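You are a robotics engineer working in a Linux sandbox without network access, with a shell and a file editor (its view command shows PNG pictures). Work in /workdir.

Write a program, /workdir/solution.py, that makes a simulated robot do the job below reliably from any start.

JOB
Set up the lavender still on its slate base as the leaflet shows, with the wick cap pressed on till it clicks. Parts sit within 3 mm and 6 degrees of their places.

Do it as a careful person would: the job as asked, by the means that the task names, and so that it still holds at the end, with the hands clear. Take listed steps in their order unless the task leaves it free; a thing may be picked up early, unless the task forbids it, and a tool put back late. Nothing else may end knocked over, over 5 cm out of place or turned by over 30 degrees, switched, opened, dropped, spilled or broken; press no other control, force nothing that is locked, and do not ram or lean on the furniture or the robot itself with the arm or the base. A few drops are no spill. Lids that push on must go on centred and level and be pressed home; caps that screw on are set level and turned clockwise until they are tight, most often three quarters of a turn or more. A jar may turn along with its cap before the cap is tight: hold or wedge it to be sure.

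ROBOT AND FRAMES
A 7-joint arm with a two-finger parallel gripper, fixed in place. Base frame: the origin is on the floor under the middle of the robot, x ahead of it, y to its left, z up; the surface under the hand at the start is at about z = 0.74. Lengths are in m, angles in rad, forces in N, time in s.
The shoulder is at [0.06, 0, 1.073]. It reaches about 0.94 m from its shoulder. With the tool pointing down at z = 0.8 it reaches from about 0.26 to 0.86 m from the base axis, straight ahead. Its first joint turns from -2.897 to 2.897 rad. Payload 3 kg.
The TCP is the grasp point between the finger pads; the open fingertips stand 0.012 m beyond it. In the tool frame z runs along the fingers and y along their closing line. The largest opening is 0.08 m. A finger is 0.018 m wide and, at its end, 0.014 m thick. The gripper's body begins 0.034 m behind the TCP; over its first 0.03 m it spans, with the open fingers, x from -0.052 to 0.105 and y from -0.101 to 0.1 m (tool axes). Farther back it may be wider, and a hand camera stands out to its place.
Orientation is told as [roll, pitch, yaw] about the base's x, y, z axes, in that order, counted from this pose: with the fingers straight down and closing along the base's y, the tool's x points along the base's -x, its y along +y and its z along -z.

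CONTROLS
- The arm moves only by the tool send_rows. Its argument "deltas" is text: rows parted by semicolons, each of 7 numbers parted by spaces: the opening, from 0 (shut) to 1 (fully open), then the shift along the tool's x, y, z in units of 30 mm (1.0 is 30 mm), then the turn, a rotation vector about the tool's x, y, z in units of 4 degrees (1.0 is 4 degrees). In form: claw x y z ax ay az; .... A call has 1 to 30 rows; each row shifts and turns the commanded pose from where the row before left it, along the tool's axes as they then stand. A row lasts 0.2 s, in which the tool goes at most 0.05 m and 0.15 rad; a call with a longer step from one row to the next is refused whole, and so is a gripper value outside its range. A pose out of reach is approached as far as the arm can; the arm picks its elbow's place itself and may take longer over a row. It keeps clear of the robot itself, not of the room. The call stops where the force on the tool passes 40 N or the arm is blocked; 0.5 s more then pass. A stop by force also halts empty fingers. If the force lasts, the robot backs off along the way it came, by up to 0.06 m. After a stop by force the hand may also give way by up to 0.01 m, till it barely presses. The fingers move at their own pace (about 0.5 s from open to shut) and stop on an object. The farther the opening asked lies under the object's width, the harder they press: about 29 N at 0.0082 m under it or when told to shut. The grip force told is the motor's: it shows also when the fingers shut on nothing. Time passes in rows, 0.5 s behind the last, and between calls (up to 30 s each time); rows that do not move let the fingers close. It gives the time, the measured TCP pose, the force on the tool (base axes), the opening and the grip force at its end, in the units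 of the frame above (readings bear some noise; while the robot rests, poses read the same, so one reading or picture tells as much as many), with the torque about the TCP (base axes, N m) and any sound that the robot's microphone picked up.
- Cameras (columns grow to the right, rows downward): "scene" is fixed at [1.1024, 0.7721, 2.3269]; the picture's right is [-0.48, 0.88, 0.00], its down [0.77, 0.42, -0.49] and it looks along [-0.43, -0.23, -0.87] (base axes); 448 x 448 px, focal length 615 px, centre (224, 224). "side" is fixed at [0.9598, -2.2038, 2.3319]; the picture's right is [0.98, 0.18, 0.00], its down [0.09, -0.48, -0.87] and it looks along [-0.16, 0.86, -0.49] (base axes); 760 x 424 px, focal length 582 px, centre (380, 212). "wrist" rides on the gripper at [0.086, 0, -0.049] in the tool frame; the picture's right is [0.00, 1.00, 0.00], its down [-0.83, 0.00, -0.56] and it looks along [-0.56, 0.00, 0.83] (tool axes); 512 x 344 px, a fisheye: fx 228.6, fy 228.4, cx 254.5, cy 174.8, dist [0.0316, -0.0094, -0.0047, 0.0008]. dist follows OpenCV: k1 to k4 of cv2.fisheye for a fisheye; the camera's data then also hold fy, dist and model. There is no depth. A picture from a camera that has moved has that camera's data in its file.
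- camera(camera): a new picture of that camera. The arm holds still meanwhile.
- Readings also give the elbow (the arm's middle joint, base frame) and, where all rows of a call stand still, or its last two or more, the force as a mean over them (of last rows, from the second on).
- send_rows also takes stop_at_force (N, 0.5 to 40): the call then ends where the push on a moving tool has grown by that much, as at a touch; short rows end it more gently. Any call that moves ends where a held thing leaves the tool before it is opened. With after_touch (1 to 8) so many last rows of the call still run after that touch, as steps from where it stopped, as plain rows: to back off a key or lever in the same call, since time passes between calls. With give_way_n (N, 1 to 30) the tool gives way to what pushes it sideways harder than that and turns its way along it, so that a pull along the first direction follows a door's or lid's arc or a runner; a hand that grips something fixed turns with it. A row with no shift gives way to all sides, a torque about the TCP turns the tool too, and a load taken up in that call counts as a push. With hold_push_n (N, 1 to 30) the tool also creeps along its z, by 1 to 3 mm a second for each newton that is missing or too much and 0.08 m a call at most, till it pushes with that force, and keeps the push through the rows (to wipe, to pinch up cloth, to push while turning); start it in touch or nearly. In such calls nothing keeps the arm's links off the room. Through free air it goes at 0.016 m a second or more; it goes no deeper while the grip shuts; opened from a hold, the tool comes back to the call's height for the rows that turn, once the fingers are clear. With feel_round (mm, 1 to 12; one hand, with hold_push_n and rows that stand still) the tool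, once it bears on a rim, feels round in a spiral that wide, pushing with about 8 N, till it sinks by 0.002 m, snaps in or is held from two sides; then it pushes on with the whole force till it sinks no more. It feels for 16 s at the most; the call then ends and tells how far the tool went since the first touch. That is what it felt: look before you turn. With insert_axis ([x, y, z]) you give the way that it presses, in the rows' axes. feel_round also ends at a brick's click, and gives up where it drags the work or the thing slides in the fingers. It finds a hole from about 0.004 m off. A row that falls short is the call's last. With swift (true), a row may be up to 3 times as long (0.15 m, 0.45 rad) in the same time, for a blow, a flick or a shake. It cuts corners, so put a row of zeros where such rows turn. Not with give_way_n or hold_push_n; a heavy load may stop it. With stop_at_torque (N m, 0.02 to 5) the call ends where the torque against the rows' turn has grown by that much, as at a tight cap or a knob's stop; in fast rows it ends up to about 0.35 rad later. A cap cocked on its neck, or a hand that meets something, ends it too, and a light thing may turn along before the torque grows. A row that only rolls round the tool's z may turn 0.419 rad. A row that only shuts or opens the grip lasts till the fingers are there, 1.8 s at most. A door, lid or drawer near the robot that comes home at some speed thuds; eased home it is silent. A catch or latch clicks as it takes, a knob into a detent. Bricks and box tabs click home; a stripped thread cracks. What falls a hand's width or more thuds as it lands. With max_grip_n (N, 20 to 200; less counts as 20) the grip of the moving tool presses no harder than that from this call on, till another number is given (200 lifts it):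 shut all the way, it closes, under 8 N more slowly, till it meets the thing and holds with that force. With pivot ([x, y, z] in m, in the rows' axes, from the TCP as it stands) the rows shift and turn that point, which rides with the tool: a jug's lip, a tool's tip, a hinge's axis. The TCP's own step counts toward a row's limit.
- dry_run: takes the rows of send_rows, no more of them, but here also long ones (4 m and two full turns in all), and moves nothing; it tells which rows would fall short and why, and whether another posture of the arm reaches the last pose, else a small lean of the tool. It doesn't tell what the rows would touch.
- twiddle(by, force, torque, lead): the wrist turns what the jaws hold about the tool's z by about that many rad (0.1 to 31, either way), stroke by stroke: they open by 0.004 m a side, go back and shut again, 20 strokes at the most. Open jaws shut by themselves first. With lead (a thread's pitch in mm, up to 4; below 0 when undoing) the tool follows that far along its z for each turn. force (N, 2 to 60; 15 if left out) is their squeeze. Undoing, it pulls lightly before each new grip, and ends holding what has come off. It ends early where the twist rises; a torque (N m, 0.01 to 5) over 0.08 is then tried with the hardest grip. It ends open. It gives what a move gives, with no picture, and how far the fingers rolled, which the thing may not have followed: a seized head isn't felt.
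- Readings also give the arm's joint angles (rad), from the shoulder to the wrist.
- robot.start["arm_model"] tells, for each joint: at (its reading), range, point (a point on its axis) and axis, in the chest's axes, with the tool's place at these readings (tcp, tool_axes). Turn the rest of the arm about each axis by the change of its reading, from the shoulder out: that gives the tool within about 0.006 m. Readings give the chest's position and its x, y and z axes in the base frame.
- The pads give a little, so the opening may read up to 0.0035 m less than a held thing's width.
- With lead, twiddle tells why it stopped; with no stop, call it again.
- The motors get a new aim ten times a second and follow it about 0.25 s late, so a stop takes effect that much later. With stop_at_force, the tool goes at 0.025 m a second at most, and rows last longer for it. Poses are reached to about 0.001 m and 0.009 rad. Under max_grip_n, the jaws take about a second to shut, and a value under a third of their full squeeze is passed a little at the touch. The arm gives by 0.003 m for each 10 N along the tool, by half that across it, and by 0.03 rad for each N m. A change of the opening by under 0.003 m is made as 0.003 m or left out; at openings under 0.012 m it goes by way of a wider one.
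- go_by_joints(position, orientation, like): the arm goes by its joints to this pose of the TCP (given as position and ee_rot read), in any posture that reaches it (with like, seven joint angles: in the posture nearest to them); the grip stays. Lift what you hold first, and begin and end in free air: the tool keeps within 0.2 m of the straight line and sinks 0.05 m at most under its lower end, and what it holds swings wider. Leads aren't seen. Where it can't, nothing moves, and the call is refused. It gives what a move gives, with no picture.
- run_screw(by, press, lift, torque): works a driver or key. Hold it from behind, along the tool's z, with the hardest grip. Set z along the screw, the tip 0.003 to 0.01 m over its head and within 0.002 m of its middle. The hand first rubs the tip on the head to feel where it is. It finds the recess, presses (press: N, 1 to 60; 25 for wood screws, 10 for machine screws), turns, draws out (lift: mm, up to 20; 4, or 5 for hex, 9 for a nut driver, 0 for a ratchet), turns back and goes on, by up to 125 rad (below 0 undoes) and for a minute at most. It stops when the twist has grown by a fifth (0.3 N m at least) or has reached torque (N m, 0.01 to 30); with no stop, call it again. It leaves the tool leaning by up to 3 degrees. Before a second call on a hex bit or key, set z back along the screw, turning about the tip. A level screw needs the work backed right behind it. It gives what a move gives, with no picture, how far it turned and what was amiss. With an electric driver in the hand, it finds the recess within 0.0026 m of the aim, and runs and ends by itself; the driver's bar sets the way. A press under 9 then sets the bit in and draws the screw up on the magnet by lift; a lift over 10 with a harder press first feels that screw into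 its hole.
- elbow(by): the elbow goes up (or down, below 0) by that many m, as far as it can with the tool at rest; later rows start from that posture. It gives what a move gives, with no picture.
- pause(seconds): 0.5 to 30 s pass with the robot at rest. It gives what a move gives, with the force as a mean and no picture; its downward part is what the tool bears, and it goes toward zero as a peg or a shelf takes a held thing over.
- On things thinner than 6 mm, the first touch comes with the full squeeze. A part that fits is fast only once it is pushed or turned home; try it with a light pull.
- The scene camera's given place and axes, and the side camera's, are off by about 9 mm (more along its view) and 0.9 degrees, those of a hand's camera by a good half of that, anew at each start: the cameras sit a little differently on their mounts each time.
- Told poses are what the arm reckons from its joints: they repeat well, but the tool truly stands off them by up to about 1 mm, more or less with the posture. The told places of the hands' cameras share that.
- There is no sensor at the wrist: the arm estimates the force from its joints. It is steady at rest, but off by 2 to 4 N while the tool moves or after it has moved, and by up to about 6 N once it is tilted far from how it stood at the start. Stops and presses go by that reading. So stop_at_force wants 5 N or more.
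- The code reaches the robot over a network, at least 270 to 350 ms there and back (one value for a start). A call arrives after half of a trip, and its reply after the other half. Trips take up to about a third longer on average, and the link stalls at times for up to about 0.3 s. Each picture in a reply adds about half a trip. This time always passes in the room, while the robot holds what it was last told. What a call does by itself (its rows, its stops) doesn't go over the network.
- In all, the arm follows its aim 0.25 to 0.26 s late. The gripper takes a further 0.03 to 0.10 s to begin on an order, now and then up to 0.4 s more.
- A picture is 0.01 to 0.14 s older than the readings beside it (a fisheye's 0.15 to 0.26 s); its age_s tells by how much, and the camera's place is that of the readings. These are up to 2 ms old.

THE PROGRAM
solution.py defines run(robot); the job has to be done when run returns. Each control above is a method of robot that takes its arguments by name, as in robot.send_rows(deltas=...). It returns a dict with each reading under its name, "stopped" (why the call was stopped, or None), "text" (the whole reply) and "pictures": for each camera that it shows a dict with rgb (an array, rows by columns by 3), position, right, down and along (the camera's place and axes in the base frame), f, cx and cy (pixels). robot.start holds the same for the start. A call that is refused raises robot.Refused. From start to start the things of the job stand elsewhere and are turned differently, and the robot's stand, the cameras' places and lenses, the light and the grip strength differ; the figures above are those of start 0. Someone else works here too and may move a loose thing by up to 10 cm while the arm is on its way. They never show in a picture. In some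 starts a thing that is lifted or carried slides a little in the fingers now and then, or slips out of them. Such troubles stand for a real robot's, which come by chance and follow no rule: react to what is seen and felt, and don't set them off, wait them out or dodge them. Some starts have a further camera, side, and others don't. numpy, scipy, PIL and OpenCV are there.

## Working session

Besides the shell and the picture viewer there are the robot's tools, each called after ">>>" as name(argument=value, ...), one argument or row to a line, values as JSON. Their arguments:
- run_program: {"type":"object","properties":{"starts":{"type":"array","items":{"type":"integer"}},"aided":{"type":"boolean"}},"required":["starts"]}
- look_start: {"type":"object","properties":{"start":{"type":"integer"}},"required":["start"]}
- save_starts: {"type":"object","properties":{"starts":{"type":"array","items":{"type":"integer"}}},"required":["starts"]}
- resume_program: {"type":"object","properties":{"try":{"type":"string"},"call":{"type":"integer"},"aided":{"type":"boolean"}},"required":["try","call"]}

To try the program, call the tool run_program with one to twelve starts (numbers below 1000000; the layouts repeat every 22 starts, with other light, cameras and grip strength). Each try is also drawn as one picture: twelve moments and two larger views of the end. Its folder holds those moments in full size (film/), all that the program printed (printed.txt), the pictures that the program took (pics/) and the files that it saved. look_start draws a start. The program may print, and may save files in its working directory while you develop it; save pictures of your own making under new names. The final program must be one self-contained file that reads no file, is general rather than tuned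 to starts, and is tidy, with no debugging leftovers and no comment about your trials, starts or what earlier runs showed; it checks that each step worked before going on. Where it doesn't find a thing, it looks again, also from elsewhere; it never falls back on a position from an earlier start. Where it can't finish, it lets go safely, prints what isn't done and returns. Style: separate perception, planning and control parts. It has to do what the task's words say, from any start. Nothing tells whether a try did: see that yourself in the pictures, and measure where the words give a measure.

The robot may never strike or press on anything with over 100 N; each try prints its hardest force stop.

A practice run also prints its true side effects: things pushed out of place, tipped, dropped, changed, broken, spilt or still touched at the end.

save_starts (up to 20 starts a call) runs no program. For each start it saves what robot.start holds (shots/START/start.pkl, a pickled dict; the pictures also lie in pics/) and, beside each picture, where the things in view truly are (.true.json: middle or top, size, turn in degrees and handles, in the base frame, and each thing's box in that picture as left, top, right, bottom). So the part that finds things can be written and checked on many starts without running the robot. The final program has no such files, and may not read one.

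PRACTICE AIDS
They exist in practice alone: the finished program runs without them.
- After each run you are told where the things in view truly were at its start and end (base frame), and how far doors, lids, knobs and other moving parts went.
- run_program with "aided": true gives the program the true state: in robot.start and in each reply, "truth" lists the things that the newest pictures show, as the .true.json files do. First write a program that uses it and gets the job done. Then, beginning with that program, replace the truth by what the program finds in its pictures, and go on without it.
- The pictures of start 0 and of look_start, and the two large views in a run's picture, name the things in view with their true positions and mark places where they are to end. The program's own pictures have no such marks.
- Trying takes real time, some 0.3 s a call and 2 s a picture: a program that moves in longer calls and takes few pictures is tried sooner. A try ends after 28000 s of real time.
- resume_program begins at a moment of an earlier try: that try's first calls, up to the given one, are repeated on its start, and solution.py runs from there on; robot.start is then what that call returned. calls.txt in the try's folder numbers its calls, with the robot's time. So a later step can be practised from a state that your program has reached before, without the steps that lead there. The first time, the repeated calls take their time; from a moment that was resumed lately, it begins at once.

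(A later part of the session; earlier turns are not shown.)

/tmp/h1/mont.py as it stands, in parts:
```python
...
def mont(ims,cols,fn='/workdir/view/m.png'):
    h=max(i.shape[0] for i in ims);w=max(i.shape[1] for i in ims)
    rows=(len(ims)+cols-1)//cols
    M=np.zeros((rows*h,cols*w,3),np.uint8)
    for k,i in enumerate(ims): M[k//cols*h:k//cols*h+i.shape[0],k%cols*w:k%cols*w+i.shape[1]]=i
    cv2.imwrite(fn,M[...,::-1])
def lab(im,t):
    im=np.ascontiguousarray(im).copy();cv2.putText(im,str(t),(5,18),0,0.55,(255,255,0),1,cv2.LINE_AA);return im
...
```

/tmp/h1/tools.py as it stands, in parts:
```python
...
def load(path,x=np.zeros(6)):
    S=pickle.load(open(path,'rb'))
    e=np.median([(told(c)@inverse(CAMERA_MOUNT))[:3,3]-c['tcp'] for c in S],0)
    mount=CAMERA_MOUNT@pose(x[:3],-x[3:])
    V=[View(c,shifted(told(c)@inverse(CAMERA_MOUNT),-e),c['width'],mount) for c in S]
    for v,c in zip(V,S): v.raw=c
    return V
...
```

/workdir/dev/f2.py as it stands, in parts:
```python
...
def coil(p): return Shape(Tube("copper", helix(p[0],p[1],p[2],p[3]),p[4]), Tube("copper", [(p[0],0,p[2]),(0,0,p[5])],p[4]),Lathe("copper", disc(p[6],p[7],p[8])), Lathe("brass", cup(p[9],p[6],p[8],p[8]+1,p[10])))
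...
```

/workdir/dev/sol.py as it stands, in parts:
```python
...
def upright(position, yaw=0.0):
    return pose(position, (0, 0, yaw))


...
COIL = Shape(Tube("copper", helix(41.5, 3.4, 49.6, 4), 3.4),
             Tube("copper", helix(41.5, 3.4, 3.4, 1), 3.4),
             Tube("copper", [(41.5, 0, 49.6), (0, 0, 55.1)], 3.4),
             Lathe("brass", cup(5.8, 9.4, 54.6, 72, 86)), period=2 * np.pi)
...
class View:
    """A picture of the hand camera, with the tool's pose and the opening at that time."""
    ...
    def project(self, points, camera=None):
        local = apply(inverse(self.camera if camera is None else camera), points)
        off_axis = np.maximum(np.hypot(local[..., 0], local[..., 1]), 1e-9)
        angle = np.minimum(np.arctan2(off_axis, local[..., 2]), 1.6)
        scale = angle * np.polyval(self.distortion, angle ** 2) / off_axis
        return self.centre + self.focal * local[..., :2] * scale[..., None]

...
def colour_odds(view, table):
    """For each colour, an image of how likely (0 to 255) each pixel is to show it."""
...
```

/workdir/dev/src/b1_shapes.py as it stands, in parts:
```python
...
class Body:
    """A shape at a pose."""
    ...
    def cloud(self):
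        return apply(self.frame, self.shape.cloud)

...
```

```bash
cd /workdir; cat dev/src/d1_plan.py dev/src/d2_parts.py
```

```text
# ======================================================================================
# Planning
# ======================================================================================

DOWN = np.diag([-1.0, 1.0, -1.0, 1.0])
LOOK_HEIGHT = 60 * MM
# How deep a holder may be, and how far over the mouth of its seat a load is brought.
SETTING_DEPTH, HEADROOM = 14 * MM, 30 * MM


class Arm:
    """The arm's kinematics, with the elbow kept up. Where the wrist has to be straighter
    than STRAIGHT_WRIST, the arm swings its elbow aside: such poses are a last resort."""

    STRAIGHT_WRIST, LAST_RESORT = 0.22, 10.0

    def __init__(self, start):
        model = start["arm_model"]
        chest = np.array(start["chest position"])
        self.rest, self.limits = np.array(model["at"]), np.array(model["range"])
        self.points, self.axes = np.array(model["point"]) + chest, unit(np.array(model["axis"]))
        self.tool = pose(np.array(model["tcp"]) + chest,
                         Rotation.from_matrix(np.array(model["tool_axes"]).T).as_rotvec())
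        self.shoulder = self.points[0] * [1, 1, 0]

    def forward(self, angles):
        """For rows of joint angles: the tool's pose, and each joint's point and axis."""
        frames = np.tile(np.eye(4), (len(angles), 1, 1))
        points, axes = [], []
        for point, axis, change in zip(self.points, self.axes, (angles - self.rest).T):
            points.append(frames[:, :3, :3] @ point + frames[:, :3, 3])
            axes.append(frames[:, :3, :3] @ axis)
            turn = np.tile(np.eye(4), (len(angles), 1, 1))
            turn[:, :3, :3] = Rotation.from_rotvec(change[:, None] * axis).as_matrix()
            turn[:, :3, 3] = point - turn[:, :3, :3] @ point
            frames = frames @ turn
        return frames @ self.tool, np.stack(points, 1), np.stack(axes, 1)

    def solve(self, tools):
        """For each pose of the tool: how awkward it is (infinite: out of reach), and the
        joint angles."""
        tools = np.array(tools)
        polar = np.array([self.polar(tool) for tool in tools])
        angles = np.tile([0, 0.4, 0, 1.9, 0, 0.9, 0.0], (len(tools), 1))
        angles[:, 0], angles[:, 6] = polar[:, 0], -polar[:, 3]
        for _ in range(20):
            reached, points, axes = self.forward(angles)
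            turns = Rotation.from_matrix(tools[:, :3, :3] @ reached[:, :3, :3].swapaxes(1, 2))
            errors = np.c_[tools[:, :3, 3] - reached[:, :3, 3], 0.3 * turns.as_rotvec()]
            levers = reached[:, None, :3, 3] - points
            rates = np.concatenate([np.cross(axes, levers), 0.3 * axes], 2)
            rates[:, 2] = 0
            steps = np.linalg.solve(rates @ rates.swapaxes(1, 2) + 2e-4 * np.eye(7),
                                    rates @ errors[..., None])[..., 0]
            angles += steps / np.maximum(np.abs(steps).max(1, keepdims=True) / 0.3, 1)
        low, high = self.limits.T + [[0.3], [-0.3]]
        low[3] = 0.62
        feasible = np.all((angles > low) & (angles < high), 1)
        feasible &= np.linalg.norm(errors, axis=1) < MM
        low[5] = self.STRAIGHT_WRIST
        slack = np.minimum(angles - low, high - angles) * [1, 1, 1, 0.8, 1, 1.5, 1]
        awkward = (np.maximum(1 - slack / 0.4, 0) ** 2).sum(1)
        return np.where(feasible, awkward + self.LAST_RESORT * (slack[:, 5] < 0), np.inf), angles

    def polar(self, tool):
        """A pose as azimuth and distance from the shoulder, height, twist of the wrist and
        two angles of lean. Between two poses the wrist can follow these straight."""
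        x, y, height = tool[:3, 3] - self.shoulder
        azimuth, yaw = np.arctan2(y, x), yaw_of(tool @ DOWN)
        middle = -self.limits[6].mean()
        lean = rotvec_of(spin(-yaw) @ tool @ DOWN)
        twist = middle + wrapped(yaw - azimuth - middle)
        return np.array([azimuth, np.hypot(x, y), height, twist, *lean[:2]])

    def tool_at(self, azimuth, distance, height, twist=0.0, roll=0.0, pitch=0.0):
        position = self.shoulder + distance * heading(azimuth) + height * UP
        return upright(position, azimuth + twist) @ pose(rotvec=(roll, pitch, 0)) @ DOWN


@dataclass
class Grip:
    """The tool's pose in a part's frame, the part's width there, and the way (tool axes)
    by which the open hand leaves it."""

    tool: np.ndarray
    width: float
    way: np.ndarray
    cost: float = 0.0

    @property
    def opening(self):
        return self.width + 14 * MM

    def backed_off(self, tool, distance=LOOK_HEIGHT):
        return tool @ pose(distance * self.way)


@dataclass
class Transfer:
    """A body, a grip on it and the frame to bring it to. `turn` is the one of the body's
    symmetries that suits the grip; `step` is None if the body is only set aside."""

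    body: Body
    turn: np.ndarray
    grip: Grip
    target: np.ndarray
    cost: float
    step: "Step" = None

    def tool(self, body):
        return body.frame @ self.turn @ self.grip.tool


class Planner:
    """Finds grips and routes that keep the hand, the arm and the load off the bodies."""

    FAR = 30 * MM

    def __init__(self, arm, level, bodies):
        self.arm, self.level = arm, level
        clouds = [body.cloud() for body in bodies] + [np.zeros((1, 3))]
        self.obstacles = cKDTree(np.concatenate(clouds))
        self.heights = np.zeros((400, 400))
        np.maximum.at(self.heights, self.cells(self.obstacles.data), self.obstacles.data[:, 2])

    @staticmethod
    def cells(points):
        """Where these points lie in the map of heights."""
        cells = (points[..., :2] / (4 * MM) + 100).clip(0, 399).astype(int)
        return cells[..., 0], cells[..., 1]

    def clearance(self, points, within=FAR):
        """The table's top is known more exactly than the bodies, so it may be closer."""
        nearest = self.obstacles.query(points, distance_upper_bound=within)[0].min()
        return min(nearest, points[:, 2].min() - self.level + 1.5 * MM, within)

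    def cylinder_clearance(self, first, second, radius):
        middle, axis = (first + second) / 2, unit(second - first)
        half = np.linalg.norm(second - first) / 2
        near = self.obstacles.query_ball_point(middle, np.hypot(half, radius) + self.FAR)
        points = self.obstacles.data[near] - middle
        beyond = [np.abs(points @ axis) - half,
                  np.linalg.norm(np.cross(points, axis), axis=1) - radius]
        lowest = min(first[2], second[2]) - radius * np.linalg.norm(axis[:2])
        return np.hypot(*np.maximum(beyond, 0)).min(initial=min(self.FAR, lowest - self.level))

    def arm_clearance(self, angles):
        """The forearm and the wrist count as cylinders. They bulge to the left, or to any
        side if the wrist is straight."""
        tool, points, axes = (array[0] for array in self.arm.forward(angles[None]))
        wrist, left = points[5], axes[5]
        waist = wrist - 0.2 * axes[4]
        top, crossing, flange = apply(tool, np.outer((-0.29, -0.21, -0.10), UP))
        cylinders = [(points[3], waist, 62 * MM),
                     (waist + 0.03 * left, wrist + 0.08 * left, 48 * MM),
                     (wrist - 0.046 * left, wrist + 0.125 * left, 54 * MM),
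                     (wrist, crossing, 50 * MM), (top, flange, 47 * MM)]
        if angles[5] < Arm.STRAIGHT_WRIST:
            cylinders.append((waist, wrist + 0.054 * axes[4], 135 * MM))
        return min(self.cylinder_clearance(*cylinder) for cylinder in cylinders)

    def lean_costs(self, frames, grip):
        """A quick first judgement of a grip on a part in these frames, by how the hand leans."""
        up = frames[:, 2] @ grip.tool
        lean, height = np.arccos(np.clip(-up[:, 2], -1, 1)), up[:, 3] - self.level
        palm = height + (up[:, :3] @ PALM.hull.T).min(1)
        tips = height + up[:, :3] @ (12 * MM * UP) - np.abs(up[:, :2]) @ [10 * MM, grip.opening / 2]
        return np.where((lean < 1.4) & (palm > 3.5 * MM) & (tips > 0.9 * MM),
                        3.5 * lean + 2 * np.abs(up[:, 1]), np.inf)

    def tightness(self, tool, angles, tips):
        """What it costs that the fingers, the palm and the arm come near things."""
        cost = 0.0
        for least, ample, weight, clearance in (
                (2.4, 8, 0.7, lambda: self.clearance(apply(tool, tips), 8 * MM)),
                (5, 20, 1.5, lambda: self.clearance(apply(tool, PALM.cloud), 20 * MM)),
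                (5, 30, 1.0, lambda: self.arm_clearance(angles))):
            tight = max(ample - clearance() / MM, 0) / (ample - least)
            if tight > 1:
                return np.inf
            cost += weight * tight ** 2
        return cost

    def stances(self, tools, grip, costs, limit):
        """Adds to these costs what it takes to reach each pose and to stand there. Gives the
        indices and the costs of the best poses under the limit."""
        hopeful = np.flatnonzero(costs < limit)
        palms = PALM.cloud[::12] @ tools[hopeful, :3, :3].swapaxes(1, 2)
        palms += tools[hopeful, None, :3, 3]
        hopeful = hopeful[(palms[..., 2] > self.heights[self.cells(palms)] + 3 * MM).all(1)]
        if not len(hopeful):
            return {}
        awkward, postures = self.arm.solve(tools[hopeful])
        awkward = np.maximum(awkward, self.arm.solve(grip.backed_off(tools[hopeful]))[0])
        costs, found = costs[hopeful] + awkward, {}
        sweep = np.array([0, 20 * MM, 40 * MM])[:, None, None] * grip.way
        tips = (finger_cloud(grip.opening) + sweep).reshape(-1, 3)
        for index in np.argsort(costs):
            if costs[index] >= limit:
                break
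            cost = costs[index] + self.tightness(tools[hopeful[index]], postures[index], tips)
            if cost < limit:
                found[hopeful[index]], limit = cost, min(limit, cost + 0.2)
        return found

    def transfer(self, bodies, grips, targets, target_costs=0.0):
        """The best way to bring one of these bodies to one of these frames, if there is any."""
        turns, targets = bodies[0].shape.symmetries(), np.array(targets)
        sources = np.concatenate([body.frame @ turns for body in bodies])
        rough = [(self.lean_costs(sources, grip) + grip.cost,
                  self.lean_costs(targets, grip) + target_costs, grip) for grip in grips]
        best, least = None, np.inf
        for take_costs, set_costs, grip in sorted(rough, key=lambda at: at[0].min() + at[1].min()):
            if take_costs.min() + set_costs.min() >= least:
                break
            takes, sets = sources @ grip.tool, targets @ grip.tool
            setting = self.stances(sets, grip, set_costs, least - take_costs.min())
            if not setting:
                continue
            taking = self.stances(takes, grip, take_costs, least - min(setting.values()))
            for source, target in itertools.product(taking, setting):
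                first, last = self.arm.polar(takes[source])[3], self.arm.polar(sets[target])[3]
                cost = (taking[source] + setting[target]
                        + 0.05 * abs(first - last) + 0.02 * abs(last))
                if cost < least:
                    body, turn = divmod(source, len(turns))
                    best = Transfer(bodies[body], turns[turn], grip, targets[target], cost)
                    least = cost
        return best

    def free_spots(self, ground, count=8):
        """The roomiest spots within these corners of the table."""
        spots = grid(*[np.arange(-0.2, 1, 0.02)] * 2).reshape(-1, 2)
        spots = spots[Delaunay(0.95 * ground + 0.05 * ground.mean(0)).find_simplex(spots) >= 0]
        rooms = cKDTree(self.obstacles.data[:, :2]).query(spots)[0]
        distances = np.linalg.norm(spots - self.arm.shoulder[:2], axis=1)
        merits = np.minimum(rooms, 0.12) - 2 * (distances - 0.57) ** 2
        chosen = []
        for index in np.argsort(-merits):
            if (rooms[index] > 35 * MM and distances[index] < 0.8
                    and all(np.linalg.norm(spots[index] - at) > 0.08 for at in chosen)):
                chosen.append(spots[index])
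        return [np.array([*spot, self.level]) for spot in chosen[:count]]

    def has_space(self, body, margin=12 * MM):
        points = apply(body.frame, body.shape.points[body.shape.sparse])
        return keeps_off(self.obstacles, points, margin)

    def route(self, start, goal, opening, load=None):
        """Poses from start to goal: up, across and down, as low as is safe, with less lean
        up there if need be. `load` is a body in the tool's frame. None if there is no route."""
        points = [PALM.cloud, finger_cloud(opening)] + ([load.cloud()] if load else [])
        points = np.concatenate(points)
        points = points[thinned(points, 7 * MM)]
        first, last = self.arm.polar(start), self.arm.polar(goal)
        heights = max(first[2], last[2]) + np.arange(0, 0.33, 0.03)
        options = sorted(itertools.product(heights, (0, 0.04, 0.08, 0.14, 0.22)), key=sum)
        for lean_kept, (height, drawn_in) in itertools.product((1, 0.5, 0), [(0, 0), *options]):
            corners = np.array([first, first, last, last])
            corners[1:3, 4:] *= lean_kept
            corners[1:3, 2] = np.maximum(corners[1:3, 2], height)
            corners[1:3, 1] = np.minimum(corners[1:3, 1], corners[:, 1].max() - drawn_in)
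            path = self.paced(corners)
            if self.is_clear(path, points):
                return path
        return None

    def paced(self, corners):
        """The poses along these polar corners, a row's step apart, slow at the ends."""
        scales = np.array([corners[:, 1].max(), 1, 1, 0.36, 0.36, 0.36])
        lengths = np.linalg.norm(np.diff(corners, axis=0) * scales, axis=1) + 1e-9
        reach, marks = np.r_[0, np.cumsum(lengths)], [0.0]
        while marks[-1] < reach[-1]:
            marks.append(marks[-1] + min(36 * MM, 10 * MM + 0.6 * marks[-1],
                                         5 * MM + 0.4 * (reach[-1] - marks[-1])))
        marks = np.array(marks[1:]) * reach[-1] / marks[-1]
        return [self.arm.tool_at(*place) for place in
                np.stack([np.interp(marks, reach, column) for column in corners.T], 1)]

    def is_clear(self, path, points):
        """More room is needed far from the path's ends than at them."""
        needs = [min(25 * MM, 4 * MM + 0.3 * min(gap(tool, path[0]), gap(tool, path[-1])))
                 for tool in path]
        if any(self.clearance(apply(tool, points), need) < need for tool, need in zip(path, needs)):
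            return False
        awkward, postures = self.arm.solve(path)
        reachable = awkward < (Arm.LAST_RESORT if awkward[-1] < Arm.LAST_RESORT else np.inf)
        if not (reachable[reachable.argmax() + 2:-2].all() and reachable[-3:].any()):
            return False
        return all(self.arm_clearance(angles) >= need for angles, need in zip(postures, needs))

    def is_tight(self, tool):
        """Whether the arm comes near anything when the hand goes down from this pose."""
        return self.arm_clearance(self.arm.solve([raised(tool, -LOOK_HEIGHT)])[1][0]) < self.FAR


def keeps_off(tree, points, margin):
    return tree.query(points, distance_upper_bound=margin)[0].min() > margin


def finger_cloud(opening):
    return np.concatenate([finger.cloud() for finger in fingers(np.eye(4), opening)])


def upward(tool):
    """The direction between the open fingers that is nearest to the part's axis."""
    return unit(tool[2, :3] * [1, 0, 1])


def top_grips(at, width, yaws=(0,), cost=0.0):
    """Grips at a point (mm), from above or leaning about the closing line. A leaning hand
    takes hold higher, so that the fingertips reach no lower."""
    grips = []
    for yaw, pitch in itertools.product(np.radians(yaws), np.radians(range(-40, 41, 8))):
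        dip = 12 * (np.cos(pitch) - 1) + 10 * abs(np.sin(pitch))
        tool = upright((np.array(at) + dip * UP) * MM, yaw) @ tip(pitch) @ DOWN
        grips.append(Grip(tool, width * MM, upward(tool), cost))
    return grips


def wall_grips(radius, height, width, angles):
    return [grip for angle in angles
            for grip in top_grips(radius * heading(np.radians(angle)) + height * UP, width,
                                  (angle + 90, angle - 90), abs(angle - angles[0]) / 60)]


SLEEVE, SLANT = np.array([-5, 0, 84.4]), unit(np.array([145, 0, -55.0]))


def pipe_grips():
    """Grips on the slanting stretch of the pipe, rolled round it and leaning along it."""
    leans, grips = np.radians(range(-56, 57, 8)), []
    for offset, width in ((0, 18), (-10, 18), (10, 18), (-36, 10), (-46, 10), (38, 10), (56, 10)):
        for roll, pitch, yaw in itertools.product(leans, leans, (0, np.pi)):
            rolled = pose((SLEEVE + offset * SLANT) * MM, roll * SLANT)
            tool = rolled @ tip(pitch) @ spin(yaw) @ DOWN
            grips.append(Grip(tool, width * MM, upward(tool), abs(offset) / 35))
    return grips


def holds(at, width, yaws=(0,), slant=0.0):
    """Frames at a point (mm) with y across the part and z along the line that the pads touch."""
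    return [(pose(np.array(at) * MM, (0, slant, 0)) @ spin(yaw), width * MM)
            for yaw in np.radians(yaws)]


# Where a part that has fallen over can be held.
SIDE_HOLDS = {
    BURNER: holds((0, 0, 12), 40),
    BEAKER: holds((0, 0, 32), 40) + holds((0, 0, 12), 40),
    CAP: holds((0, 0, 10), 26),
    LEG: holds((0, 0, 55), 14) + holds((0, 0, 44), 14),
    BOILER: holds((0, 0, 68), 56),
    BUCKET: holds((0, 48.9, 63), 4, (0, 180)),
    COLUMN: holds((0, 0, 42), 56) + holds((0, 0, 20), 56),
    CARTRIDGE: holds((0, 0, 10), 44),
    HEAD: holds((0, 0, 54), 19) + holds((0, 0, 23), 60),
    COIL: (holds((0, 0, 77), 19, range(0, 360, 30))
           + holds((0, 41.5, 8), 7, (0, 180)) + holds((0, -41.5, 8), 7, (0, 180))),
    PIPE: holds((72.5, 0, 34), 10, (90, 270)) + holds(SLEEVE, 18, (90, 270), np.arccos(SLANT[2])),
}


@functools.cache
def side_grips(shape):
    """Grips from all round the closing line at which the hand itself clears the part. The
    pads have to reach well past the line that they touch."""
    grips, shortfalls = [], (0, 4, 6, 8, 10, 12.5)
    for hold, width in SIDE_HOLDS.get(shape, []):
        margins = (finger_cloud(width + 14 * MM), 2.5 * MM), (PALM.cloud, 6 * MM)
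        for pitch, short in itertools.product(np.radians(range(-180, 180, 5)), shortfalls):
            tool = hold @ tip(pitch) @ pose(short * MM * UP) @ DOWN
            reach = (12 - short) * abs(np.sin(pitch)) + 9 * abs(np.cos(pitch))
            if reach > 3.9 and all(keeps_off(shape.tree, apply(tool, cloud), margin)
                                   for cloud, margin in margins):
                grips.append(Grip(tool, width, -UP, short / 12))
    return grips


@dataclass
class Parking:
    """A frame to let a part go in, the body that it then settles to, and what that costs."""

    frame: np.ndarray
    rest: Body
    cost: float = 0.0


def release_attitudes(body):
    """For each way that the body can rest: the turns in which it can be let go to end so,
    the rest itself first, with their leans. A fallen part may lean short of where it would
    tip the other way; one that stands stays upright."""
    shape, roll = body.shape, 0.0
    if shape.period and not body.stands:
        roll = np.arctan2(body.frame[2, 1], -body.frame[2, 0])
    for side in (roll, roll + np.pi):
        for tilt, margin in shape.stable_tilts(side):
            if margin >= 0.15 and tilt <= (0 if body.stands else 2):
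                leans = [0.0] if body.stands else np.arange(0, 0.8 * margin, max(0.14, margin / 8))
                leans = [*leans, *(-lean for lean in leans[1:] if tilt)]
                yield [(tip(tilt + lean) @ spin(side), abs(lean)) for lean in leans]


def parkings(body, spots, planner):
    """The ways to leave the body on these spots, of which the first are the roomiest."""
    shape, options = body.shape, []
    for attitudes in release_attitudes(body):
        frames = [(shape.resting(attitude), lean) for attitude, lean in attitudes]
        for (rank, spot), yaw in itertools.product(enumerate(spots), np.radians(range(0, 360, 30))):
            rest = Body(shape, upright(spot, yaw) @ frames[0][0])
            if planner.has_space(rest):
                options += [Parking(upright(spot, yaw) @ frame, rest, 9 * lean + 0.1 * rank)
                            for frame, lean in frames]
    return options


@dataclass
class Step:
    """One part of the still: its place in the slate's frame, how deep it sinks in there,
    how it is held, the parts that it rests on, and how far it has to be let fall."""

    name: str
    shape: Shape
    place: np.ndarray
    depth: float
    grips: list
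    supports: tuple
    drop: float = 0.0


def leaflet_steps():
    def step(name, shape, spot, height, depth, grips, *supports, drop=0):
        place = pose((spot + height * UP) * MM)
        return Step(name, shape, place, depth * MM, grips, supports, drop * MM)

    legs = [f"leg {number}" for number in range(1, 7)]
    ring_grips = wall_grips(47.2, 15.5, 7, (30, 10, 50))
    coil_grips = [grip for yaw in range(-165, 181, 15)
                  for grip in top_grips((0, 0, 77), 19, (yaw,), max(0, 1.2 - abs(yaw) / 75))]
    return [
        step("burner", BURNER, FLAME, 18, 4, top_grips((0, 0, 19.5), 40)),
        step("beaker", BEAKER, DROP, 18, 4, top_grips((0, 0, 28), 40)),
        step("wick cap", CAP, FLAME, 40, 7, top_grips((0, 0, 15.5), 26), "burner"),
        *(step(leg, LEG, hole, 7, 11, top_grips((0, 0, 55), 14)) for leg, hole in zip(legs, HOLES)),
        step("flame ring", RING, FLAME, 68, 11, ring_grips, *legs[:3]),
        step("drop ring", RING, DROP, 68, 11, ring_grips, *legs[3:]),
        step("boiler", BOILER, FLAME, 74, 8, top_grips((0, 0, 73.5), 56), "flame ring"),
        step("bucket", BUCKET, DROP, 74, 8, wall_grips(48.9, 60, 4, (0,)), "drop ring"),
        step("column", COLUMN, FLAME, 139, 9, top_grips((0, 0, 40), 56), "boiler"),
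        step("coil", COIL, DROP, 86, 58, coil_grips, "bucket"),
        step("cartridge", CARTRIDGE, FLAME, 153, 38, top_grips((0, 0, 24), 44), "column", drop=29),
        step("head", HEAD, FLAME, 182, 9, top_grips((0, 0, 60), 19), "column"),
        step("pipe", PIPE, 0 * UP, 158, 14, pipe_grips(), "head", "coil"),
    ]
```

```bash
cd /workdir; cat dev/src/d3_choice.py dev/src/e1_hand.py; cat dev/r7.py dev/r8.py; cat dev/ed.py dev/score.py dev/lg2.sh dev/build.sh
```

```text
class Strategy:
    """Chooses which part to move next, how to hold it and where to bring it."""

    HARD = 7.0
    NEIGHBOURHOOD = 0.2

    def __init__(self, arm, scene, hand):
        self.arm, self.scene, self.hand, self.shunned = arm, scene, hand, []

    def planner(self, *without):
        return Planner(self.arm, self.scene.level, self.scene.bodies(*without))

    def grips(self, body):
        """Grips like those of the shunned transfers are less welcome."""
        grips = next(step.grips for step in self.scene.steps if step.shape is body.shape)
        grips = grips + (side_grips(body.shape) if tilt_of(body.frame) > 0.3 else [])
        for failed in (other.grip.tool for other in self.shunned if other.body.shape is body.shape):
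            grips = [replace(grip, cost=grip.cost + 3)
                     if gap(grip.tool, failed) < 15 * MM and angle_between(grip.tool, failed) < 0.25
                     else grip for grip in grips]
        return grips

    def has_routes(self, transfer):
        body, grip, step = transfer.body, transfer.grip, transfer.step
        taken, load = transfer.tool(body), Body(body.shape, inverse(grip.tool))
        rise = HEADROOM + (step.depth - step.drop if step else SETTING_DEPTH)
        return (self.planner().route(self.hand.tool, grip.backed_off(taken), grip.opening)
                and self.planner(body).route(raised(taken, LOOK_HEIGHT),
                                             raised(transfer.target @ grip.tool, rise),
                                             grip.width, load))

    def routed(self, plan):
        """What `plan` gives, planned again for as long as there are no routes for it."""
        for _ in range(6):
            transfer = plan()
            if transfer is None or self.has_routes(transfer):
                return transfer
            self.shunned.append(transfer)
        return None

    def targets(self, step):
        return raised(self.scene.slate.frame @ step.place, step.drop) @ step.shape.turns()

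    def direct(self, steps, bodies):
        """The best transfer of one of these bodies to the place of one of these steps."""
        transfers = []
        for step, body in itertools.product(steps, bodies):
            transfer = self.planner(body).transfer([body], self.grips(body), self.targets(step))
            transfers += [replace(transfer, step=step)] if transfer else []
        return min(transfers, key=lambda transfer: transfer.cost, default=None)

    def parking(self, planner, bodies, options):
        """The best transfer of one of these bodies to one of these parkings."""
        if not (bodies and options):
            return None
        return planner.transfer(bodies, self.grips(bodies[0]), [option.frame for option in options],
                                np.array([option.cost for option in options]))

    def aside(self, body, away_from=None):
        """The transfer that stands this body in a holder or on a free spot. Where there is
        none, one that lays it so that it can be stood up from there."""
        shape, planner = body.shape, self.planner(body)
        options = parkings(body, planner.free_spots(self.scene.ground), planner)
        options += [Parking(holder @ turn, Body(shape, holder))
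                    for holder in self.scene.empty_holders(shape) for turn in shape.turns()]
        options = [option for option in options if away_from is None
                   or level_gap(option.frame, away_from.frame) > self.NEIGHBOURHOOD + 0.02]
        standing = [option for option in options if option.rest.stands]
        transfer = self.routed(lambda: self.parking(planner, [body], standing))
        if transfer or body.stands:
            return transfer
        standing += [Parking(frame, Body(shape, frame)) for step in self.scene.open_steps(shape)
                     for frame in self.targets(step)]
        lying = [option for option in options if not option.rest.stands]
        rests = list(dict.fromkeys(option.rest for option in lying))
        onward = self.parking(planner, rests, standing)
        if onward is None:
            return None
        useful = [replace(option, cost=option.cost + 8 * (not option.rest.same_as(onward.body)))
                  for option in lying if option.rest.lies_like(onward.body)
                  and (option.rest.same_as(onward.body) or not option.rest.lies_like(body))]
        return self.routed(lambda: self.parking(planner, [body], useful))

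    def part_walled_in(self):
        """A loose part that will be hard to get at once the parts before it are built in."""
        ahead = copy.copy(self.scene)
        ahead.loose, ahead.placed = list(ahead.loose), dict(ahead.placed)
        for step in ahead.steps[:-1]:
            bodies = [body for body in ahead.loose if body.shape is step.shape]
            if step.name in ahead.placed or not bodies:
                continue
            if step.shape is not LEG:
                transfer = Strategy(self.arm, ahead, self.hand).direct([step], bodies[:1])
                if transfer is None or transfer.cost > self.HARD:
                    return bodies[0]
            ahead.loose.remove(bodies[0])
            ahead.placed[step.name] = Body(step.shape, step.place)
        return None

    def next_transfer(self, step):
        """Other loose parts are first cleared off the slate, from the top down. A stray part
        comes before the others of its kind, and may go to any of their places. One that can't
        go straight to its place is set aside; failing that, its neighbours are moved first."""
        scene = self.scene
        on_slate = [body for body in scene.loose if scene.slate.covers(body.middle[None])[0]]
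        top = max(on_slate, key=lambda body: body.middle[2], default=None)
        if top and top.shape is not step.shape and (transfer := self.aside(top)):
            return transfer
        bodies = [body for body in scene.loose if body.shape is step.shape]
        if not bodies:
            raise Trouble(f"the {step.name} is missing")
        strays = [body for body in bodies if body in on_slate or not body.stands][:1]
        steps = scene.open_steps(step.shape) if strays else [step]
        wanted = (strays or bodies)[0]
        twins = [body for body in bodies if body is not wanted]
        distances = {body: level_gap(body.frame, wanted.frame) for body in scene.loose}
        neighbours = [body for body in sorted(distances, key=distances.get)[1:]
                      if distances[body] < self.NEIGHBOURHOOD]
        transfer = (self.routed(lambda: self.direct(steps, strays or bodies))
                    or self.aside(wanted)
                    or self.routed(lambda: self.direct([step], twins))
                    or next(filter(None, (self.aside(body, wanted) for body in neighbours)), None))
        if transfer is None:
            scene.forget(wanted)
            raise Trouble(f"there is no way to take the {step.name}", wanted.middle)
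        return transfer


# ======================================================================================
# Control
# ======================================================================================

def straight(start, goal, step, turn=0.1):
    """Poses on the straight way from start to goal, at most `step` and `turn` apart."""
    rotvec = rotvec_of(inverse(start) @ goal)
    count = int(max(gap(start, goal) / step, np.linalg.norm(rotvec) / turn)) + 1
    return [shifted(start @ pose(rotvec=share * rotvec), share * (goal - start)[:3, 3])
            for share in np.arange(1, count + 1) / count]


class Hand:
    """Moves the tool and the fingers. Each move counts from the measured pose, so that a
    series of short moves works off what friction leaves over."""

    ROW_SHIFT, ROW_TURN, ROWS, SPAN = 30 * MM, np.radians(4), 30, 80 * MM

    def __init__(self, robot):
        self.robot, self.reading = robot, robot.start
        self.asked, self.held_width, self.heard_click = self.width, None, False

    @property
    def tool(self):
        turn = Rotation.from_euler("xyz", self.reading["ee_rot"]).as_rotvec()
        return pose(self.reading["position"], turn) @ DOWN

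    @property
    def width(self):
        return self.reading["gripper_width"]

    def send(self, steps, openings=None, **options):
        """Sends steps in the tool's own axes. Tells whether they all ran."""
        rows = [[min(opening / self.SPAN, 1), *step[:3, 3] / self.ROW_SHIFT,
                 *rotvec_of(step) / self.ROW_TURN]
                for step, opening in zip(steps, openings or itertools.repeat(self.asked))]
        for first in range(0, len(rows), self.ROWS):
            text = "; ".join(" ".join(f"{value:.5f}" for value in row)
                             for row in rows[first:first + self.ROWS])
            self.reading = self.robot.send_rows(deltas=text, **options)
            dev_call(self, rows, options)  # DEV
            heard = str(self.reading.get("heard"))
            self.heard_click |= "snap" in heard or "click" in heard
            if self.held_width and self.width < 0.5 * self.held_width:
                self.held_width = None
                raise Trouble("a part slipped out of the fingers")
            if self.reading["stopped"]:
                return False
        return True

    def follow(self, path, rests=0, **options):
        poses = [self.tool]
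        for goal in path:
            poses += straight(poses[-1], goal, 45 * MM, 0.14)
        steps = [inverse(here) @ there for here, there in zip(poses, poses[1:])]
        return self.send(steps + rests * [np.eye(4)], **options)

    def travel(self, path):
        if not self.follow(path, rests=2) or gap(self.tool, path[-1]) > 8 * MM:
            raise Blocked("the arm didn't get to where it was sent")

    def take_posture(self, angles):
        """Goes to these joint angles in small steps, while the tool stays where it is."""
        first, here = np.array(self.reading["joint angles"]), self.reading
        count = int(np.abs(angles - first).max() / 0.4) + 1
        with contextlib.suppress(self.robot.Refused):
            for like in np.linspace(first, angles, count + 1)[1:]:
                self.reading = self.robot.go_by_joints(
                    position=here["position"], orientation=here["ee_rot"], like=like.tolist())
                dev_call(self, [], dict(posture=self.reading["joint angles"]))  # DEV

    def withdraw(self, distance=LOOK_HEIGHT, way=UP):
        """Straight away along this direction, slowly at first."""
        start = self.tool
        clear = shifted(start, min(distance, 18 * MM) * way)
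        self.follow(straight(start, clear, 5 * MM)
                    + straight(clear, shifted(start, distance * way), 15 * MM), rests=2)

    def approach(self, goal, distances, way=UP):
        """Nears the goal by way of these distances from it. Tells whether it touched nothing."""
        return all(self.follow([shifted(goal, distance * way)], stop_at_force=8)
                   for distance in distances)

    def sink(self, depth):
        """Straight down by this depth at most. Tells whether it touched something."""
        path = straight(self.tool, raised(self.tool, -depth), 3 * MM)
        return not self.follow(path, stop_at_force=6)

    def press(self, force, shift=(0, 0, 0), rows=4, **options):
        """Pushes straight down with this force, while it moves sideways by `shift`."""
        axes = self.tool[:3, :3]
        self.send(rows * [pose(np.array(shift) @ axes / rows)], hold_push_n=force,
                  insert_axis=(-UP @ axes).tolist(), **options)

    def set_fingers(self, *openings):
        self.held_width = None
        self.send(len(openings) * [np.eye(4)], openings)
        self.asked = openings[-1]

    def grasp(self, width):
        """Shuts, gently at first. Tells whether a thing of this width is in the fingers."""
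        self.set_fingers(width + 6 * MM, width + 2 * MM, 0, 0)
        if max(width - 6 * MM, 0.8 * MM) < self.width < width + 3 * MM:
            self.held_width = self.width
        return bool(self.held_width)

    def let_go(self, grip):
        """Opens, gently at first, and leaves the way that the grip allows."""
        self.set_fingers(*[self.width + 3.2 * MM] * 2, grip.opening)
        self.withdraw(way=self.tool[:3, :3] @ grip.way)


class Camera:
    """Takes views with the hand camera."""

    def __init__(self, robot, hand):
        self.robot, self.hand = robot, hand
        self.mount, self.table, self.offsets = CAMERA_MOUNT, None, []

    def look(self):
        """The camera's told pose is finer than the tool's, but stands off it by a fixed shift."""
        reply = self.robot.camera(camera="wrist")
        picture = reply["pictures"]["wrist"]
        axes = np.array([picture[key] for key in ("right", "down", "along")]).T
        tool = pose(picture["position"], Rotation.from_matrix(axes).as_rotvec())
        tool = tool @ inverse(CAMERA_MOUNT)
        self.offsets.append((self.hand.tool - tool)[:3, 3])
        view = View(picture, shifted(tool, np.median(self.offsets, 0)), self.hand.width, self.mount)
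        if self.table is not None:
            view.odds = colour_odds(view, self.table)
        dev_picture(self, view, reply)  # DEV
        return view

    def learn_colours(self, views):
        self.table = table_tint(views)
        for view in views:
            view.odds = colour_odds(view, self.table)

    def remount(self, mount, views):
        self.mount = mount
        for view in views:
            view.camera = view.tool @ mount


class Station:
    """The hand, the camera and what is known of the table, for the parts of the job to share."""

    def __init__(self, robot):
        self.hand, self.arm, self.scene = Hand(robot), Arm(robot.start), Scene(leaflet_steps())
        self.camera = Camera(robot, self.hand)

    def planner(self, *without):
        return Planner(self.arm, self.scene.level, self.scene.bodies(*without))

    def raise_elbow(self):
        """Routes are planned for a raised elbow, but it drifts aside as the arm moves."""
        awkward, (planned,) = self.arm.solve([self.hand.tool])
        wrists = self.arm.forward(np.array([planned, self.hand.reading["joint angles"]]))[1][:, 5]
        if awkward[0] < Arm.LAST_RESORT and np.linalg.norm(wrists[0] - wrists[1]) > 8 * MM:
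            self.hand.take_posture(planned)

    def route(self, goal, load=None):
        if load is None:
            self.raise_elbow()
        return self.planner().route(self.hand.tool, goal, self.hand.width, load)

    def go(self, goal, load=None):
        path = self.route(goal, load)
        if path is None:
            raise Blocked("there is no clear route")
        dev_drop(self, path, load)  # DEV
        far = [index for index, tool in enumerate(path) if gap(tool, goal) > 60 * MM]
        if far and self.planner().is_tight(goal):
            self.hand.travel(path[:far[-1] + 1])
            self.raise_elbow()
            path = path[far[-1] + 1:]
        self.hand.travel(path)
from logs import *
import os
rows=[]
for run in sorted(os.listdir('/workdir/runs')):
    if not os.path.exists(f'/workdir/runs/{run}/log.pkl') or int(run[:3])<12: continue
    L,P=loadlog(run); out=[]; n=-1; keep=[]
    for i,e in enumerate(L):
        if e['kind']=='pic': last=e; n+=1
        if e['kind']=='look' and e.get('to')=='coil' and last.get('truth'):
            t=[x for x in last['truth'] if x['name']=='cooling coil']
            if t and e['quality']>0.3:
                out.append(f"{np.degrees(wrapped(yaw_of(e['body'])-np.radians(t[0]['yaw']))):.1f}(q{e['quality']:.2f})")
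                keep.append((last,e['body'],e['was'],t[0]))
        if e['kind']=='shut' and e.get('step')=='coil' and keep: 
            rows.append((run,[(dict(k[0],truth=None),)+k[1:] for k in keep],dict(last,truth=None),P[-1]['mount'],P[-1]['table'])); keep=[]
    fin=[(x['yaw'],s['yaw']) for p in P[-8:] for x in (p.get('truth') or []) for s in p['truth'] if x['name']=='cooling coil' and s['name']=='slate base' and x['centre'][2]>0.85]
    if out: print(run,out,'end',fin and round(np.degrees(wrapped(np.radians(fin[-1][0]-fin[-1][1])))),flush=True)
pickle.dump(rows,open('/tmp/coil.pkl','wb'))
from logs import *
rows=pickle.load(open('/tmp/coil.pkl','rb'));ims=[]
for run,keep,take,mount,table in rows:
    for k,(p,body,was,t) in enumerate(keep+[(take,keep[-1][1],None,keep[-1][3])]):
        v=View(p['picture'],p['tool'],p['opening'],mount);v.odds=colour_odds(v,table);v.raw=p
        b=Body(COIL,upright(body[:3,3],np.radians(t['yaw'])))
        sc=[search(b.moved(np.radians(a)*np.eye(6)[5]),[v],shifts_within(1.5*MM,0.5*MM))[1] for a in range(-10,11,2)]
        rf=[np.degrees(wrapped(yaw_of(refine(b.moved(np.radians(a)*np.eye(6)[5]),[v],[5*MM,5*MM,0,0,0,0.1])[0].frame)-np.radians(t['yaw']))) for a in (-6,-3,0,3,6)]
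        print(run,k,np.round(np.array(sc)*100).astype(int),np.round(rf,1))
        if run in('019_start25','014_start6'): ims.append(lab(overlay(v,[b],size=420,pad=1.2),f'{run} {k}'))
mont(ims,3)
def sub(p,old,new):
    s=open(p).read();assert s.count(old)==1,(p,old,s.count(old));open(p,'w').write(s.replace(old,new))
def between(p,a,b,new):
    s=open(p).read();i=s.index(a);j=s.index(b,i) if b else len(s);open(p,'w').write(s[:i]+new+s[j:])
"""true end misfits, from the newest truth for each place"""
from logs import *
def score(run):
    L,P=loadlog(run); steps=leaflet_steps()
    T=[p['truth'] for p in P if p.get('truth')]
    out={}
    for s in steps:
        for age,t in enumerate(reversed(T)):
            sl=[x for x in t if x['name']=='slate base']
            if not sl: continue
            F=upright((*sl[0]['centre'][:2],0.74),np.radians(sl[0]['yaw']))
            want=apply(F@s.place,s.shape.middle)
            c=[x for x in t if x['name']==TN[s.name] and (np.linalg.norm(np.array(x['centre'])[:2]-want[:2])<0.03 or s.shape not in (LEG,RING))]
            if not c: continue
            x=c[0]
            if s.shape is RING: 
                want=want+apply(spin(np.radians(x['yaw'])),(0,0.0038,0))
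            d=(np.array(x['centre'])-want)*1000
            yaw=np.degrees(wrapped(np.radians(x['yaw']-sl[0]['yaw']),s.shape.period)) if s.shape.period else 0
            out[s.name]=(np.linalg.norm(d[:2]),d[2],x.get('tilt',0),yaw,age);break
    return out
if __name__=='__main__':
    for run in sorted(glob.glob(f'/workdir/runs/{sys.argv[1]}*'),key=lambda r:int(r.split('start')[1])):
        run=run.split('/')[-1];o=score(run)
        print(run,len(o),'max xy %.1f'%max(v[0] for v in o.values()),' '.join(f"{k}:xy{v[0]:.1f},z{v[1]:.1f},t{v[2]},y{v[3]:.0f}"+(f",old{v[4]}" if v[4]>4 else '') for k,v in o.items() if v[0]>2.0 or abs(v[1])>1.6 or v[2]>2 or abs(v[3])>3.5))
# usage: lg2.sh run firstline count [width]
grep -n -v -E "^   |^slate|^state|^round|^shut|^cal|^before" /workdir/runs/$1/log.txt | awk -F: -v a=$2 '$1>=a' | sed -e 's/seated_shown/s/; s/free_shown/f/; s/ held=[^k]*kept/ kept/; s/ was=[^q]*quality/ q/; s/\.0\([],]\)/\1/g; s/, /,/g; s/quality/q/' | head -$3 | cut -c1-${4:-170}
cd /workdir; cat $(ls dev/src/*.py | LC_ALL=C sort) > dev/sol.py
```

```bash
cd /workdir/dev; cp -r src src_v6; cat logs.py; cat tools.py | head -80; ls /tmp/coil.pkl; python r7.py 2>&1 | tail -40
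```

```text
from tools import *
import glob
TN={'burner':'spirit burner','beaker':'small beaker','wick cap':'wick cap','flame ring':'trivet ring','drop ring':'trivet ring','boiler':'copper boiler','bucket':'cooling bucket','column':'copper column','coil':'cooling coil','cartridge':'lavender cartridge','head':'onion head','pipe':'swan neck pipe',**{f'leg {i}':'iron leg' for i in range(1,7)}}
def loadlog(run):
    f=open(f'/workdir/runs/{run}/log.pkl','rb');L=[]
    try:
        while True:
            e=pickle.load(f);L+=e if isinstance(e,list) else [e]
    except (EOFError,pickle.UnpicklingError): pass
    P=[e for e in L if e['kind']=='pic']
    return L,P
def mkview(e,P=None,table=None):
    v=View(e['picture'],e['tool'],e['opening'],P[-1]['mount'] if P else e['mount']);v.raw=e
    if table is None and P: table=P[-1].get('table')
    if table is not None: v.odds=colour_odds(v,table)
    return v
def notes(L,kind): return [e for e in L if e['kind']==kind]
def pic(P,tag,n=-1): return [e for e in P if e['tag']==tag][n]

def pics(P,tag,step=None): return [e for e in P if e['tag']==tag and step in (None,e.get('step'))]
def mkscene(e):
    sc=Scene(leaflet_steps());S={s.name:s for s in sc.steps};un=lambda l:[Body(getattr(sol,n),f) for n,f in l]
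    sc.slate=Body(SLATE,e['slate']);sc.fixtures=un(e['fixtures']);sc.loose=un(e['loose']);sc.placed={k:Body(S[k].shape,f) for k,f in e['placed'].items()};sc.ground=e['ground'];return sc
def nudged(b,c): return b.moved(c).frame
import sys,pickle,time;sys.path.insert(0,'/workdir/dev')
from sol import *
from mont import mont,lab
np.set_printoptions(precision=2,suppress=True,linewidth=170)
def told(c):
    T=np.eye(4);T[:3,:3]=Rotation.from_matrix(np.array([c['right'],c['down'],c['along']]).T).as_matrix();T[:3,3]=c['position'];return T
def load(path,x=np.zeros(6)):
    S=pickle.load(open(path,'rb'))
    e=np.median([(told(c)@inverse(CAMERA_MOUNT))[:3,3]-c['tcp'] for c in S],0)
    mount=CAMERA_MOUNT@pose(x[:3],-x[3:])
    V=[View(c,shifted(told(c)@inverse(CAMERA_MOUNT),-e),c['width'],mount) for c in S]
    for v,c in zip(V,S): v.raw=c
    return V
def overlay(v,bodies,others=(),size=490,pad=1.25,flip=False,gamma=0.75,box=None):
    px=np.concatenate([v.project(b.cloud()) for b in bodies])
    c=(px.min(0)+px.max(0))/2;h=min((px.max(0)-px.min(0)).max()/2*pad+3,260)
    if box is not None: c,h=np.array(box[:2]),box[2]
    k=size/(2*h)
    M=np.array([[k,0,size/2-k*c[0]],[0,k,size/2-k*c[1]]])
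    im=cv2.warpAffine(np.clip(v.rgb,0,255),M,(size,size),flags=cv2.INTER_CUBIC)
    im=(255*(np.clip(im,0,255)/255)**gamma).astype(np.uint8)
    for b in bodies:
        o=Outline(v,b,[*others,*[q for q in bodies if q is not b]])
        for p,ou in zip(o.pixels@M[:,:2].T+M[:,2],o.outer):
            cv2.circle(im,tuple(np.rint(p*8).astype(int)),8,(0,255,0) if ou else (0,200,255),-1,cv2.LINE_AA,3)
    return im[::-1,::-1].copy() if flip else im
def fitprofile(shape,obs,iters=5,view_sd=0.5,corner_sd=1.0,reach=(4,3,2,2,1.5),verbose=True):
    """obs: list of (frame, [views], leeway6, others). Fits the corners of all lathes."""
    L=[s for s in shape.solids if isinstance(s,Lathe)];other=[s for s in shape.solids if not isinstance(s,Lathe)]
    C0=[l.corners.copy() for l in L];C=[c.copy() for c in C0];off=np.cumsum([0]+[len(c) for c in C]);nc=off[-1]
    obs=[list(o) for o in obs];shifts={}
    for it in range(iters):
        sh=Shape(*[Lathe(l.colour,c/MM,at=l.origin[:2]/MM) for l,c in zip(L,C)],*other,period=shape.period)
        rows=[];nv=sum(len(o[1]) for o in obs);N=2*nc+6*len(obs)+3*nv;iv=0
        for io,(fr,vs,lee,oth) in enumerate(obs):
            for v in vs:
                sft=shifts.setdefault(iv,np.zeros(3));b=Body(sh,shifted(fr,sft));o=Outline(v,b,oth)
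                if len(o.points):
                    m,cl=o.measure(b.frame,reach[min(it,len(reach)-1)]);R=np.einsum('pi,pik->pk',o.normals,pixel_rates(o,b))
                    J=np.zeros((len(m),N));best=np.full(len(m),0.0004)
                    for il,(l,c) in enumerate(zip(L,C)):
                        q=o.points-l.origin;rz=np.c_[np.hypot(q[:,0],q[:,1]),q[:,2]];er=unit(q*[1,1,0])@b.frame[:3,:3].T
                        Jr=(R[:,:3]*er).sum(1);Jz=R[:,:3]@b.frame[:3,2]
                        for k in range(len(c)):
                            k2=(k+1)%len(c);d=c[k2]-c[k];t=np.clip((rz-c[k])@d/(d@d+1e-12),0,1);dist=np.linalg.norm(rz-c[k]-t[:,None]*d,axis=1)
                            s=dist<best;best[s]=dist[s];J[s,:2*nc]=0
                            for kk,w in((k,1-t),(k2,t)):
                                J[s,2*(off[il]+kk)]+=(w*Jr)[s]*corner_sd*MM;J[s,2*(off[il]+kk)+1]+=(w*Jz)[s]*corner_sd*MM
                    J[:,2*nc+6*io:2*nc+6*io+6]=R*lee;J[:,2*nc+6*len(obs)+3*iv:][:,:3]=R[:,:3]*view_sd*MM
                    rows.append((J,m,cl*o.weights))
                iv+=1
        J,m,w0=map(np.concatenate,zip(*rows));x=np.zeros(N);prior=np.zeros(N)
        prior[:2*nc]=(np.concatenate(C)-np.concatenate(C0)).ravel()/MM/corner_sd;prior[-3*nv:]=np.concatenate([shifts[i] for i in range(nv)])/MM/view_sd
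        for _ in range(8):
            w=w0/(1+((m-J@x)/(0.35*reach[min(it,len(reach)-1)]))**2)**2/2
            H=(J.T*w)@J+np.eye(N);x=np.linalg.solve(H,(J.T*w)@m-prior)
        for il in range(len(C)):
            d=x[2*off[il]:2*off[il+1]].reshape(-1,2)*corner_sd*MM;d[C[il][:,0]==0]=0;C[il]=C[il]+d
        for io,o in enumerate(obs): o[0]=nudged(Body(sh,o[0]),x[2*nc+6*io:][:6]*o[2])
        for i in range(nv): shifts[i]=shifts[i]+x[2*nc+6*len(obs)+3*i:][:3]*view_sd*MM
    sd=np.sqrt(np.diag(np.linalg.inv(H)))[:2*nc].reshape(-1,2)*corner_sd
    if verbose:
        for il,c in enumerate(C): print('  ',L[il].colour,' '.join(f'({r/MM:.1f}{"?" if s[0]>0.6*corner_sd else ""},{z/MM:.1f}{"?" if s[1]>0.6*corner_sd else ""})' for (r,z),s in zip(c,sd[off[il]:])))
    return Shape(*[Lathe(l.colour,c/MM,at=l.origin[:2]/MM) for l,c in zip(L,C)],*other,period=shape.period),obs,shifts
def fitparams(make,p0,sd,obs,reaches=(6,4,3,2,2,1.5,1.5),verbose=True):
    """make(p)->Shape. obs: list of (frame, views, leeway, others)."""
    p0=np.array(p0,float);sd=np.ones(len(p0))*sd;p=p0.copy();obs=[list(o) for o in obs];n=len(p)
    for reach in reaches:
        sh=make(p);sp=[make(p+0.4*np.minimum(sd[k],1)*np.eye(n)[k]) for k in range(n)];rows=[];N=n+6*len(obs)
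        for io,(fr,vs,lee,oth) in enumerate(obs):
            b=Body(sh,fr)
            for v in vs:
                o=Outline(v,b,oth)
                if not len(o.points): continue
                m,cl=o.measure(fr,reach);J=np.zeros((len(m),N));J[:,n+6*io:n+6*io+6]=np.einsum('pi,pik->pk',o.normals,pixel_rates(o,b))*lee
                eye=apply(inverse(fr),v.eye)
                def disp(s):
                    P,A=s.edges(eye);d,i=cKDTree(np.c_[P,0.002*A]).query(np.c_[o.points,0.002*o.across])
                    return ((v.project(apply(fr,P[i]))-o.pixels)*o.normals).sum(1)
                for k in range(n): J[:,k]=np.clip(disp(sp[k]),-2,2)/(0.4*min(sd[k],1))*sd[k]
/tmp/coil.pkl
014_start6 ['0.2(q0.59)', '2.6(q0.57)'] end -3
016_start6 ['-0.6(q0.72)', '0.0(q0.71)'] end 0
017_start2 ['3.7(q0.74)', '-0.3(q0.77)'] end 0
017_start6 ['-0.2(q0.74)', '-0.2(q0.76)'] end 2
019_start24 ['-0.6(q0.80)', '-0.5(q0.75)'] end 0
019_start25 ['1.2(q0.69)', '5.1(q0.64)'] end -5
```

```bash
cd /workdir/dev; python r8.py 2>&1 | tail -70
```

```text
014_start6 0 [66 65 67 67 67 67 67 67 66 66 65] [-6.3 -2.4  0.1  3.5  5.9]
014_start6 1 [59 60 59 61 63 64 65 63 63 64 62] [-5.9 -0.8 -0.5  4.2  5.9]
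014_start6 2 [51 50 52 50 51 51 50 50 50 50 47] [-5.6 -3.8 -0.6  3.9  6.1]
016_start6 0 [60 61 62 64 66 66 66 63 63 62 62] [-5.3 -3.3  0.1  1.4  6. ]
016_start6 1 [59 59 60 61 62 65 66 64 64 64 63] [-5.3 -3.1 -0.2  4.9  5.6]
016_start6 2 [61 60 60 61 61 62 61 60 59 58 58] [-4.8 -3.   0.2  1.9  4.7]
017_start2 0 [71 72 72 72 73 72 73 73 72 72 71] [-5.7 -2.9  0.4  3.2  6.4]
017_start2 1 [71 72 72 73 73 73 73 71 71 70 69] [-5.2 -1.6 -0.2  1.1  6.4]
017_start2 2 [69 69 68 68 68 69 70 68 70 68 67] [-6.1 -0.7 -0.2  2.1  6. ]
017_start6 0 [61 60 60 63 63 64 63 61 60 60 59] [-4.4 -0.9 -0.3  2.9  6.1]
017_start6 1 [59 59 61 63 63 65 65 66 64 64 63] [-6.2 -2.5 -0.1  4.9  5.9]
017_start6 2 [61 61 62 62 61 61 62 61 61 61 60] [-6.2 -3.7 -1.6  1.9  4.4]
019_start24 0 [66 66 67 68 69 68 68 67 67 66 66] [-5.4 -1.4 -0.5  2.8  5.9]
019_start24 1 [67 68 68 68 70 70 70 67 66 65 64] [-6.2 -0.7 -0.3  0.9  6.5]
019_start24 2 [68 67 67 67 68 68 67 67 66 67 65] [-5.2 -1.3 -0.4  2.3  5.8]
019_start25 0 [68 69 69 71 71 71 72 71 69 69 69] [-6.1 -2.9  0.9  1.3  5.4]
019_start25 1 [66 67 68 68 70 70 71 72 71 71 70] [-4.8 -3.1  0.9  1.4  5.2]
019_start25 2 [63 65 63 64 65 65 66 63 65 63 65] [-7.2 -3.8 -1.1  1.7  5.6]
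```

```bash
cd /workdir/dev; cat mont.py; cat > s1.py <<'EOF'
from logs import *
rows=pickle.load(open('/tmp/coil.pkl','rb'));ims=[]
for run,keep,take,mount,table in rows:
    for k,(p,body,was,t) in enumerate(keep[-1:]+[(take,keep[-1][1],None,keep[-1][3])]):
        v=View(p['picture'],p['tool'],p['opening'],mount);v.odds=colour_odds(v,table);v.raw=p
        b=Body(COIL,upright(body[:3,3],np.radians(t['yaw'])))
        px=v.project(b.cloud());c=(px.min(0)+px.max(0))/2;h=(px.max(0)-px.min(0)).max()/2*1.1
        size=330;kk=size/(2*h);M=np.array([[kk,0,size/2-kk*c[0]],[0,kk,size/2-kk*c[1]]])
        im=cv2.warpAffine(np.clip(v.rgb,0,255),M,(size,size),flags=cv2.INTER_CUBIC).clip(0,255).astype(np.uint8)
        ims.append(lab(im,f'{run} {k}'))
mont(ims,4)
EOF
python s1.py
```

```text
import sys,pickle,cv2,numpy as np
def mont(ims,cols,fn='/workdir/view/m.png'):
    h=max(i.shape[0] for i in ims);w=max(i.shape[1] for i in ims)
    rows=(len(ims)+cols-1)//cols
    M=np.zeros((rows*h,cols*w,3),np.uint8)
    for k,i in enumerate(ims): M[k//cols*h:k//cols*h+i.shape[0],k%cols*w:k%cols*w+i.shape[1]]=i
    cv2.imwrite(fn,M[...,::-1])
def lab(im,t):
    im=np.ascontiguousarray(im).copy();cv2.putText(im,str(t),(5,18),0,0.55,(255,255,0),1,cv2.LINE_AA);return im
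if __name__=='__main__':
    S=pickle.load(open(sys.argv[1],'rb'));a,b=int(sys.argv[2]),int(sys.argv[3])
    mont([lab(c['rgb'],f"{i} {c['tag']}") for i,c in list(enumerate(S))[a:b]],3,'view/m.png')
```

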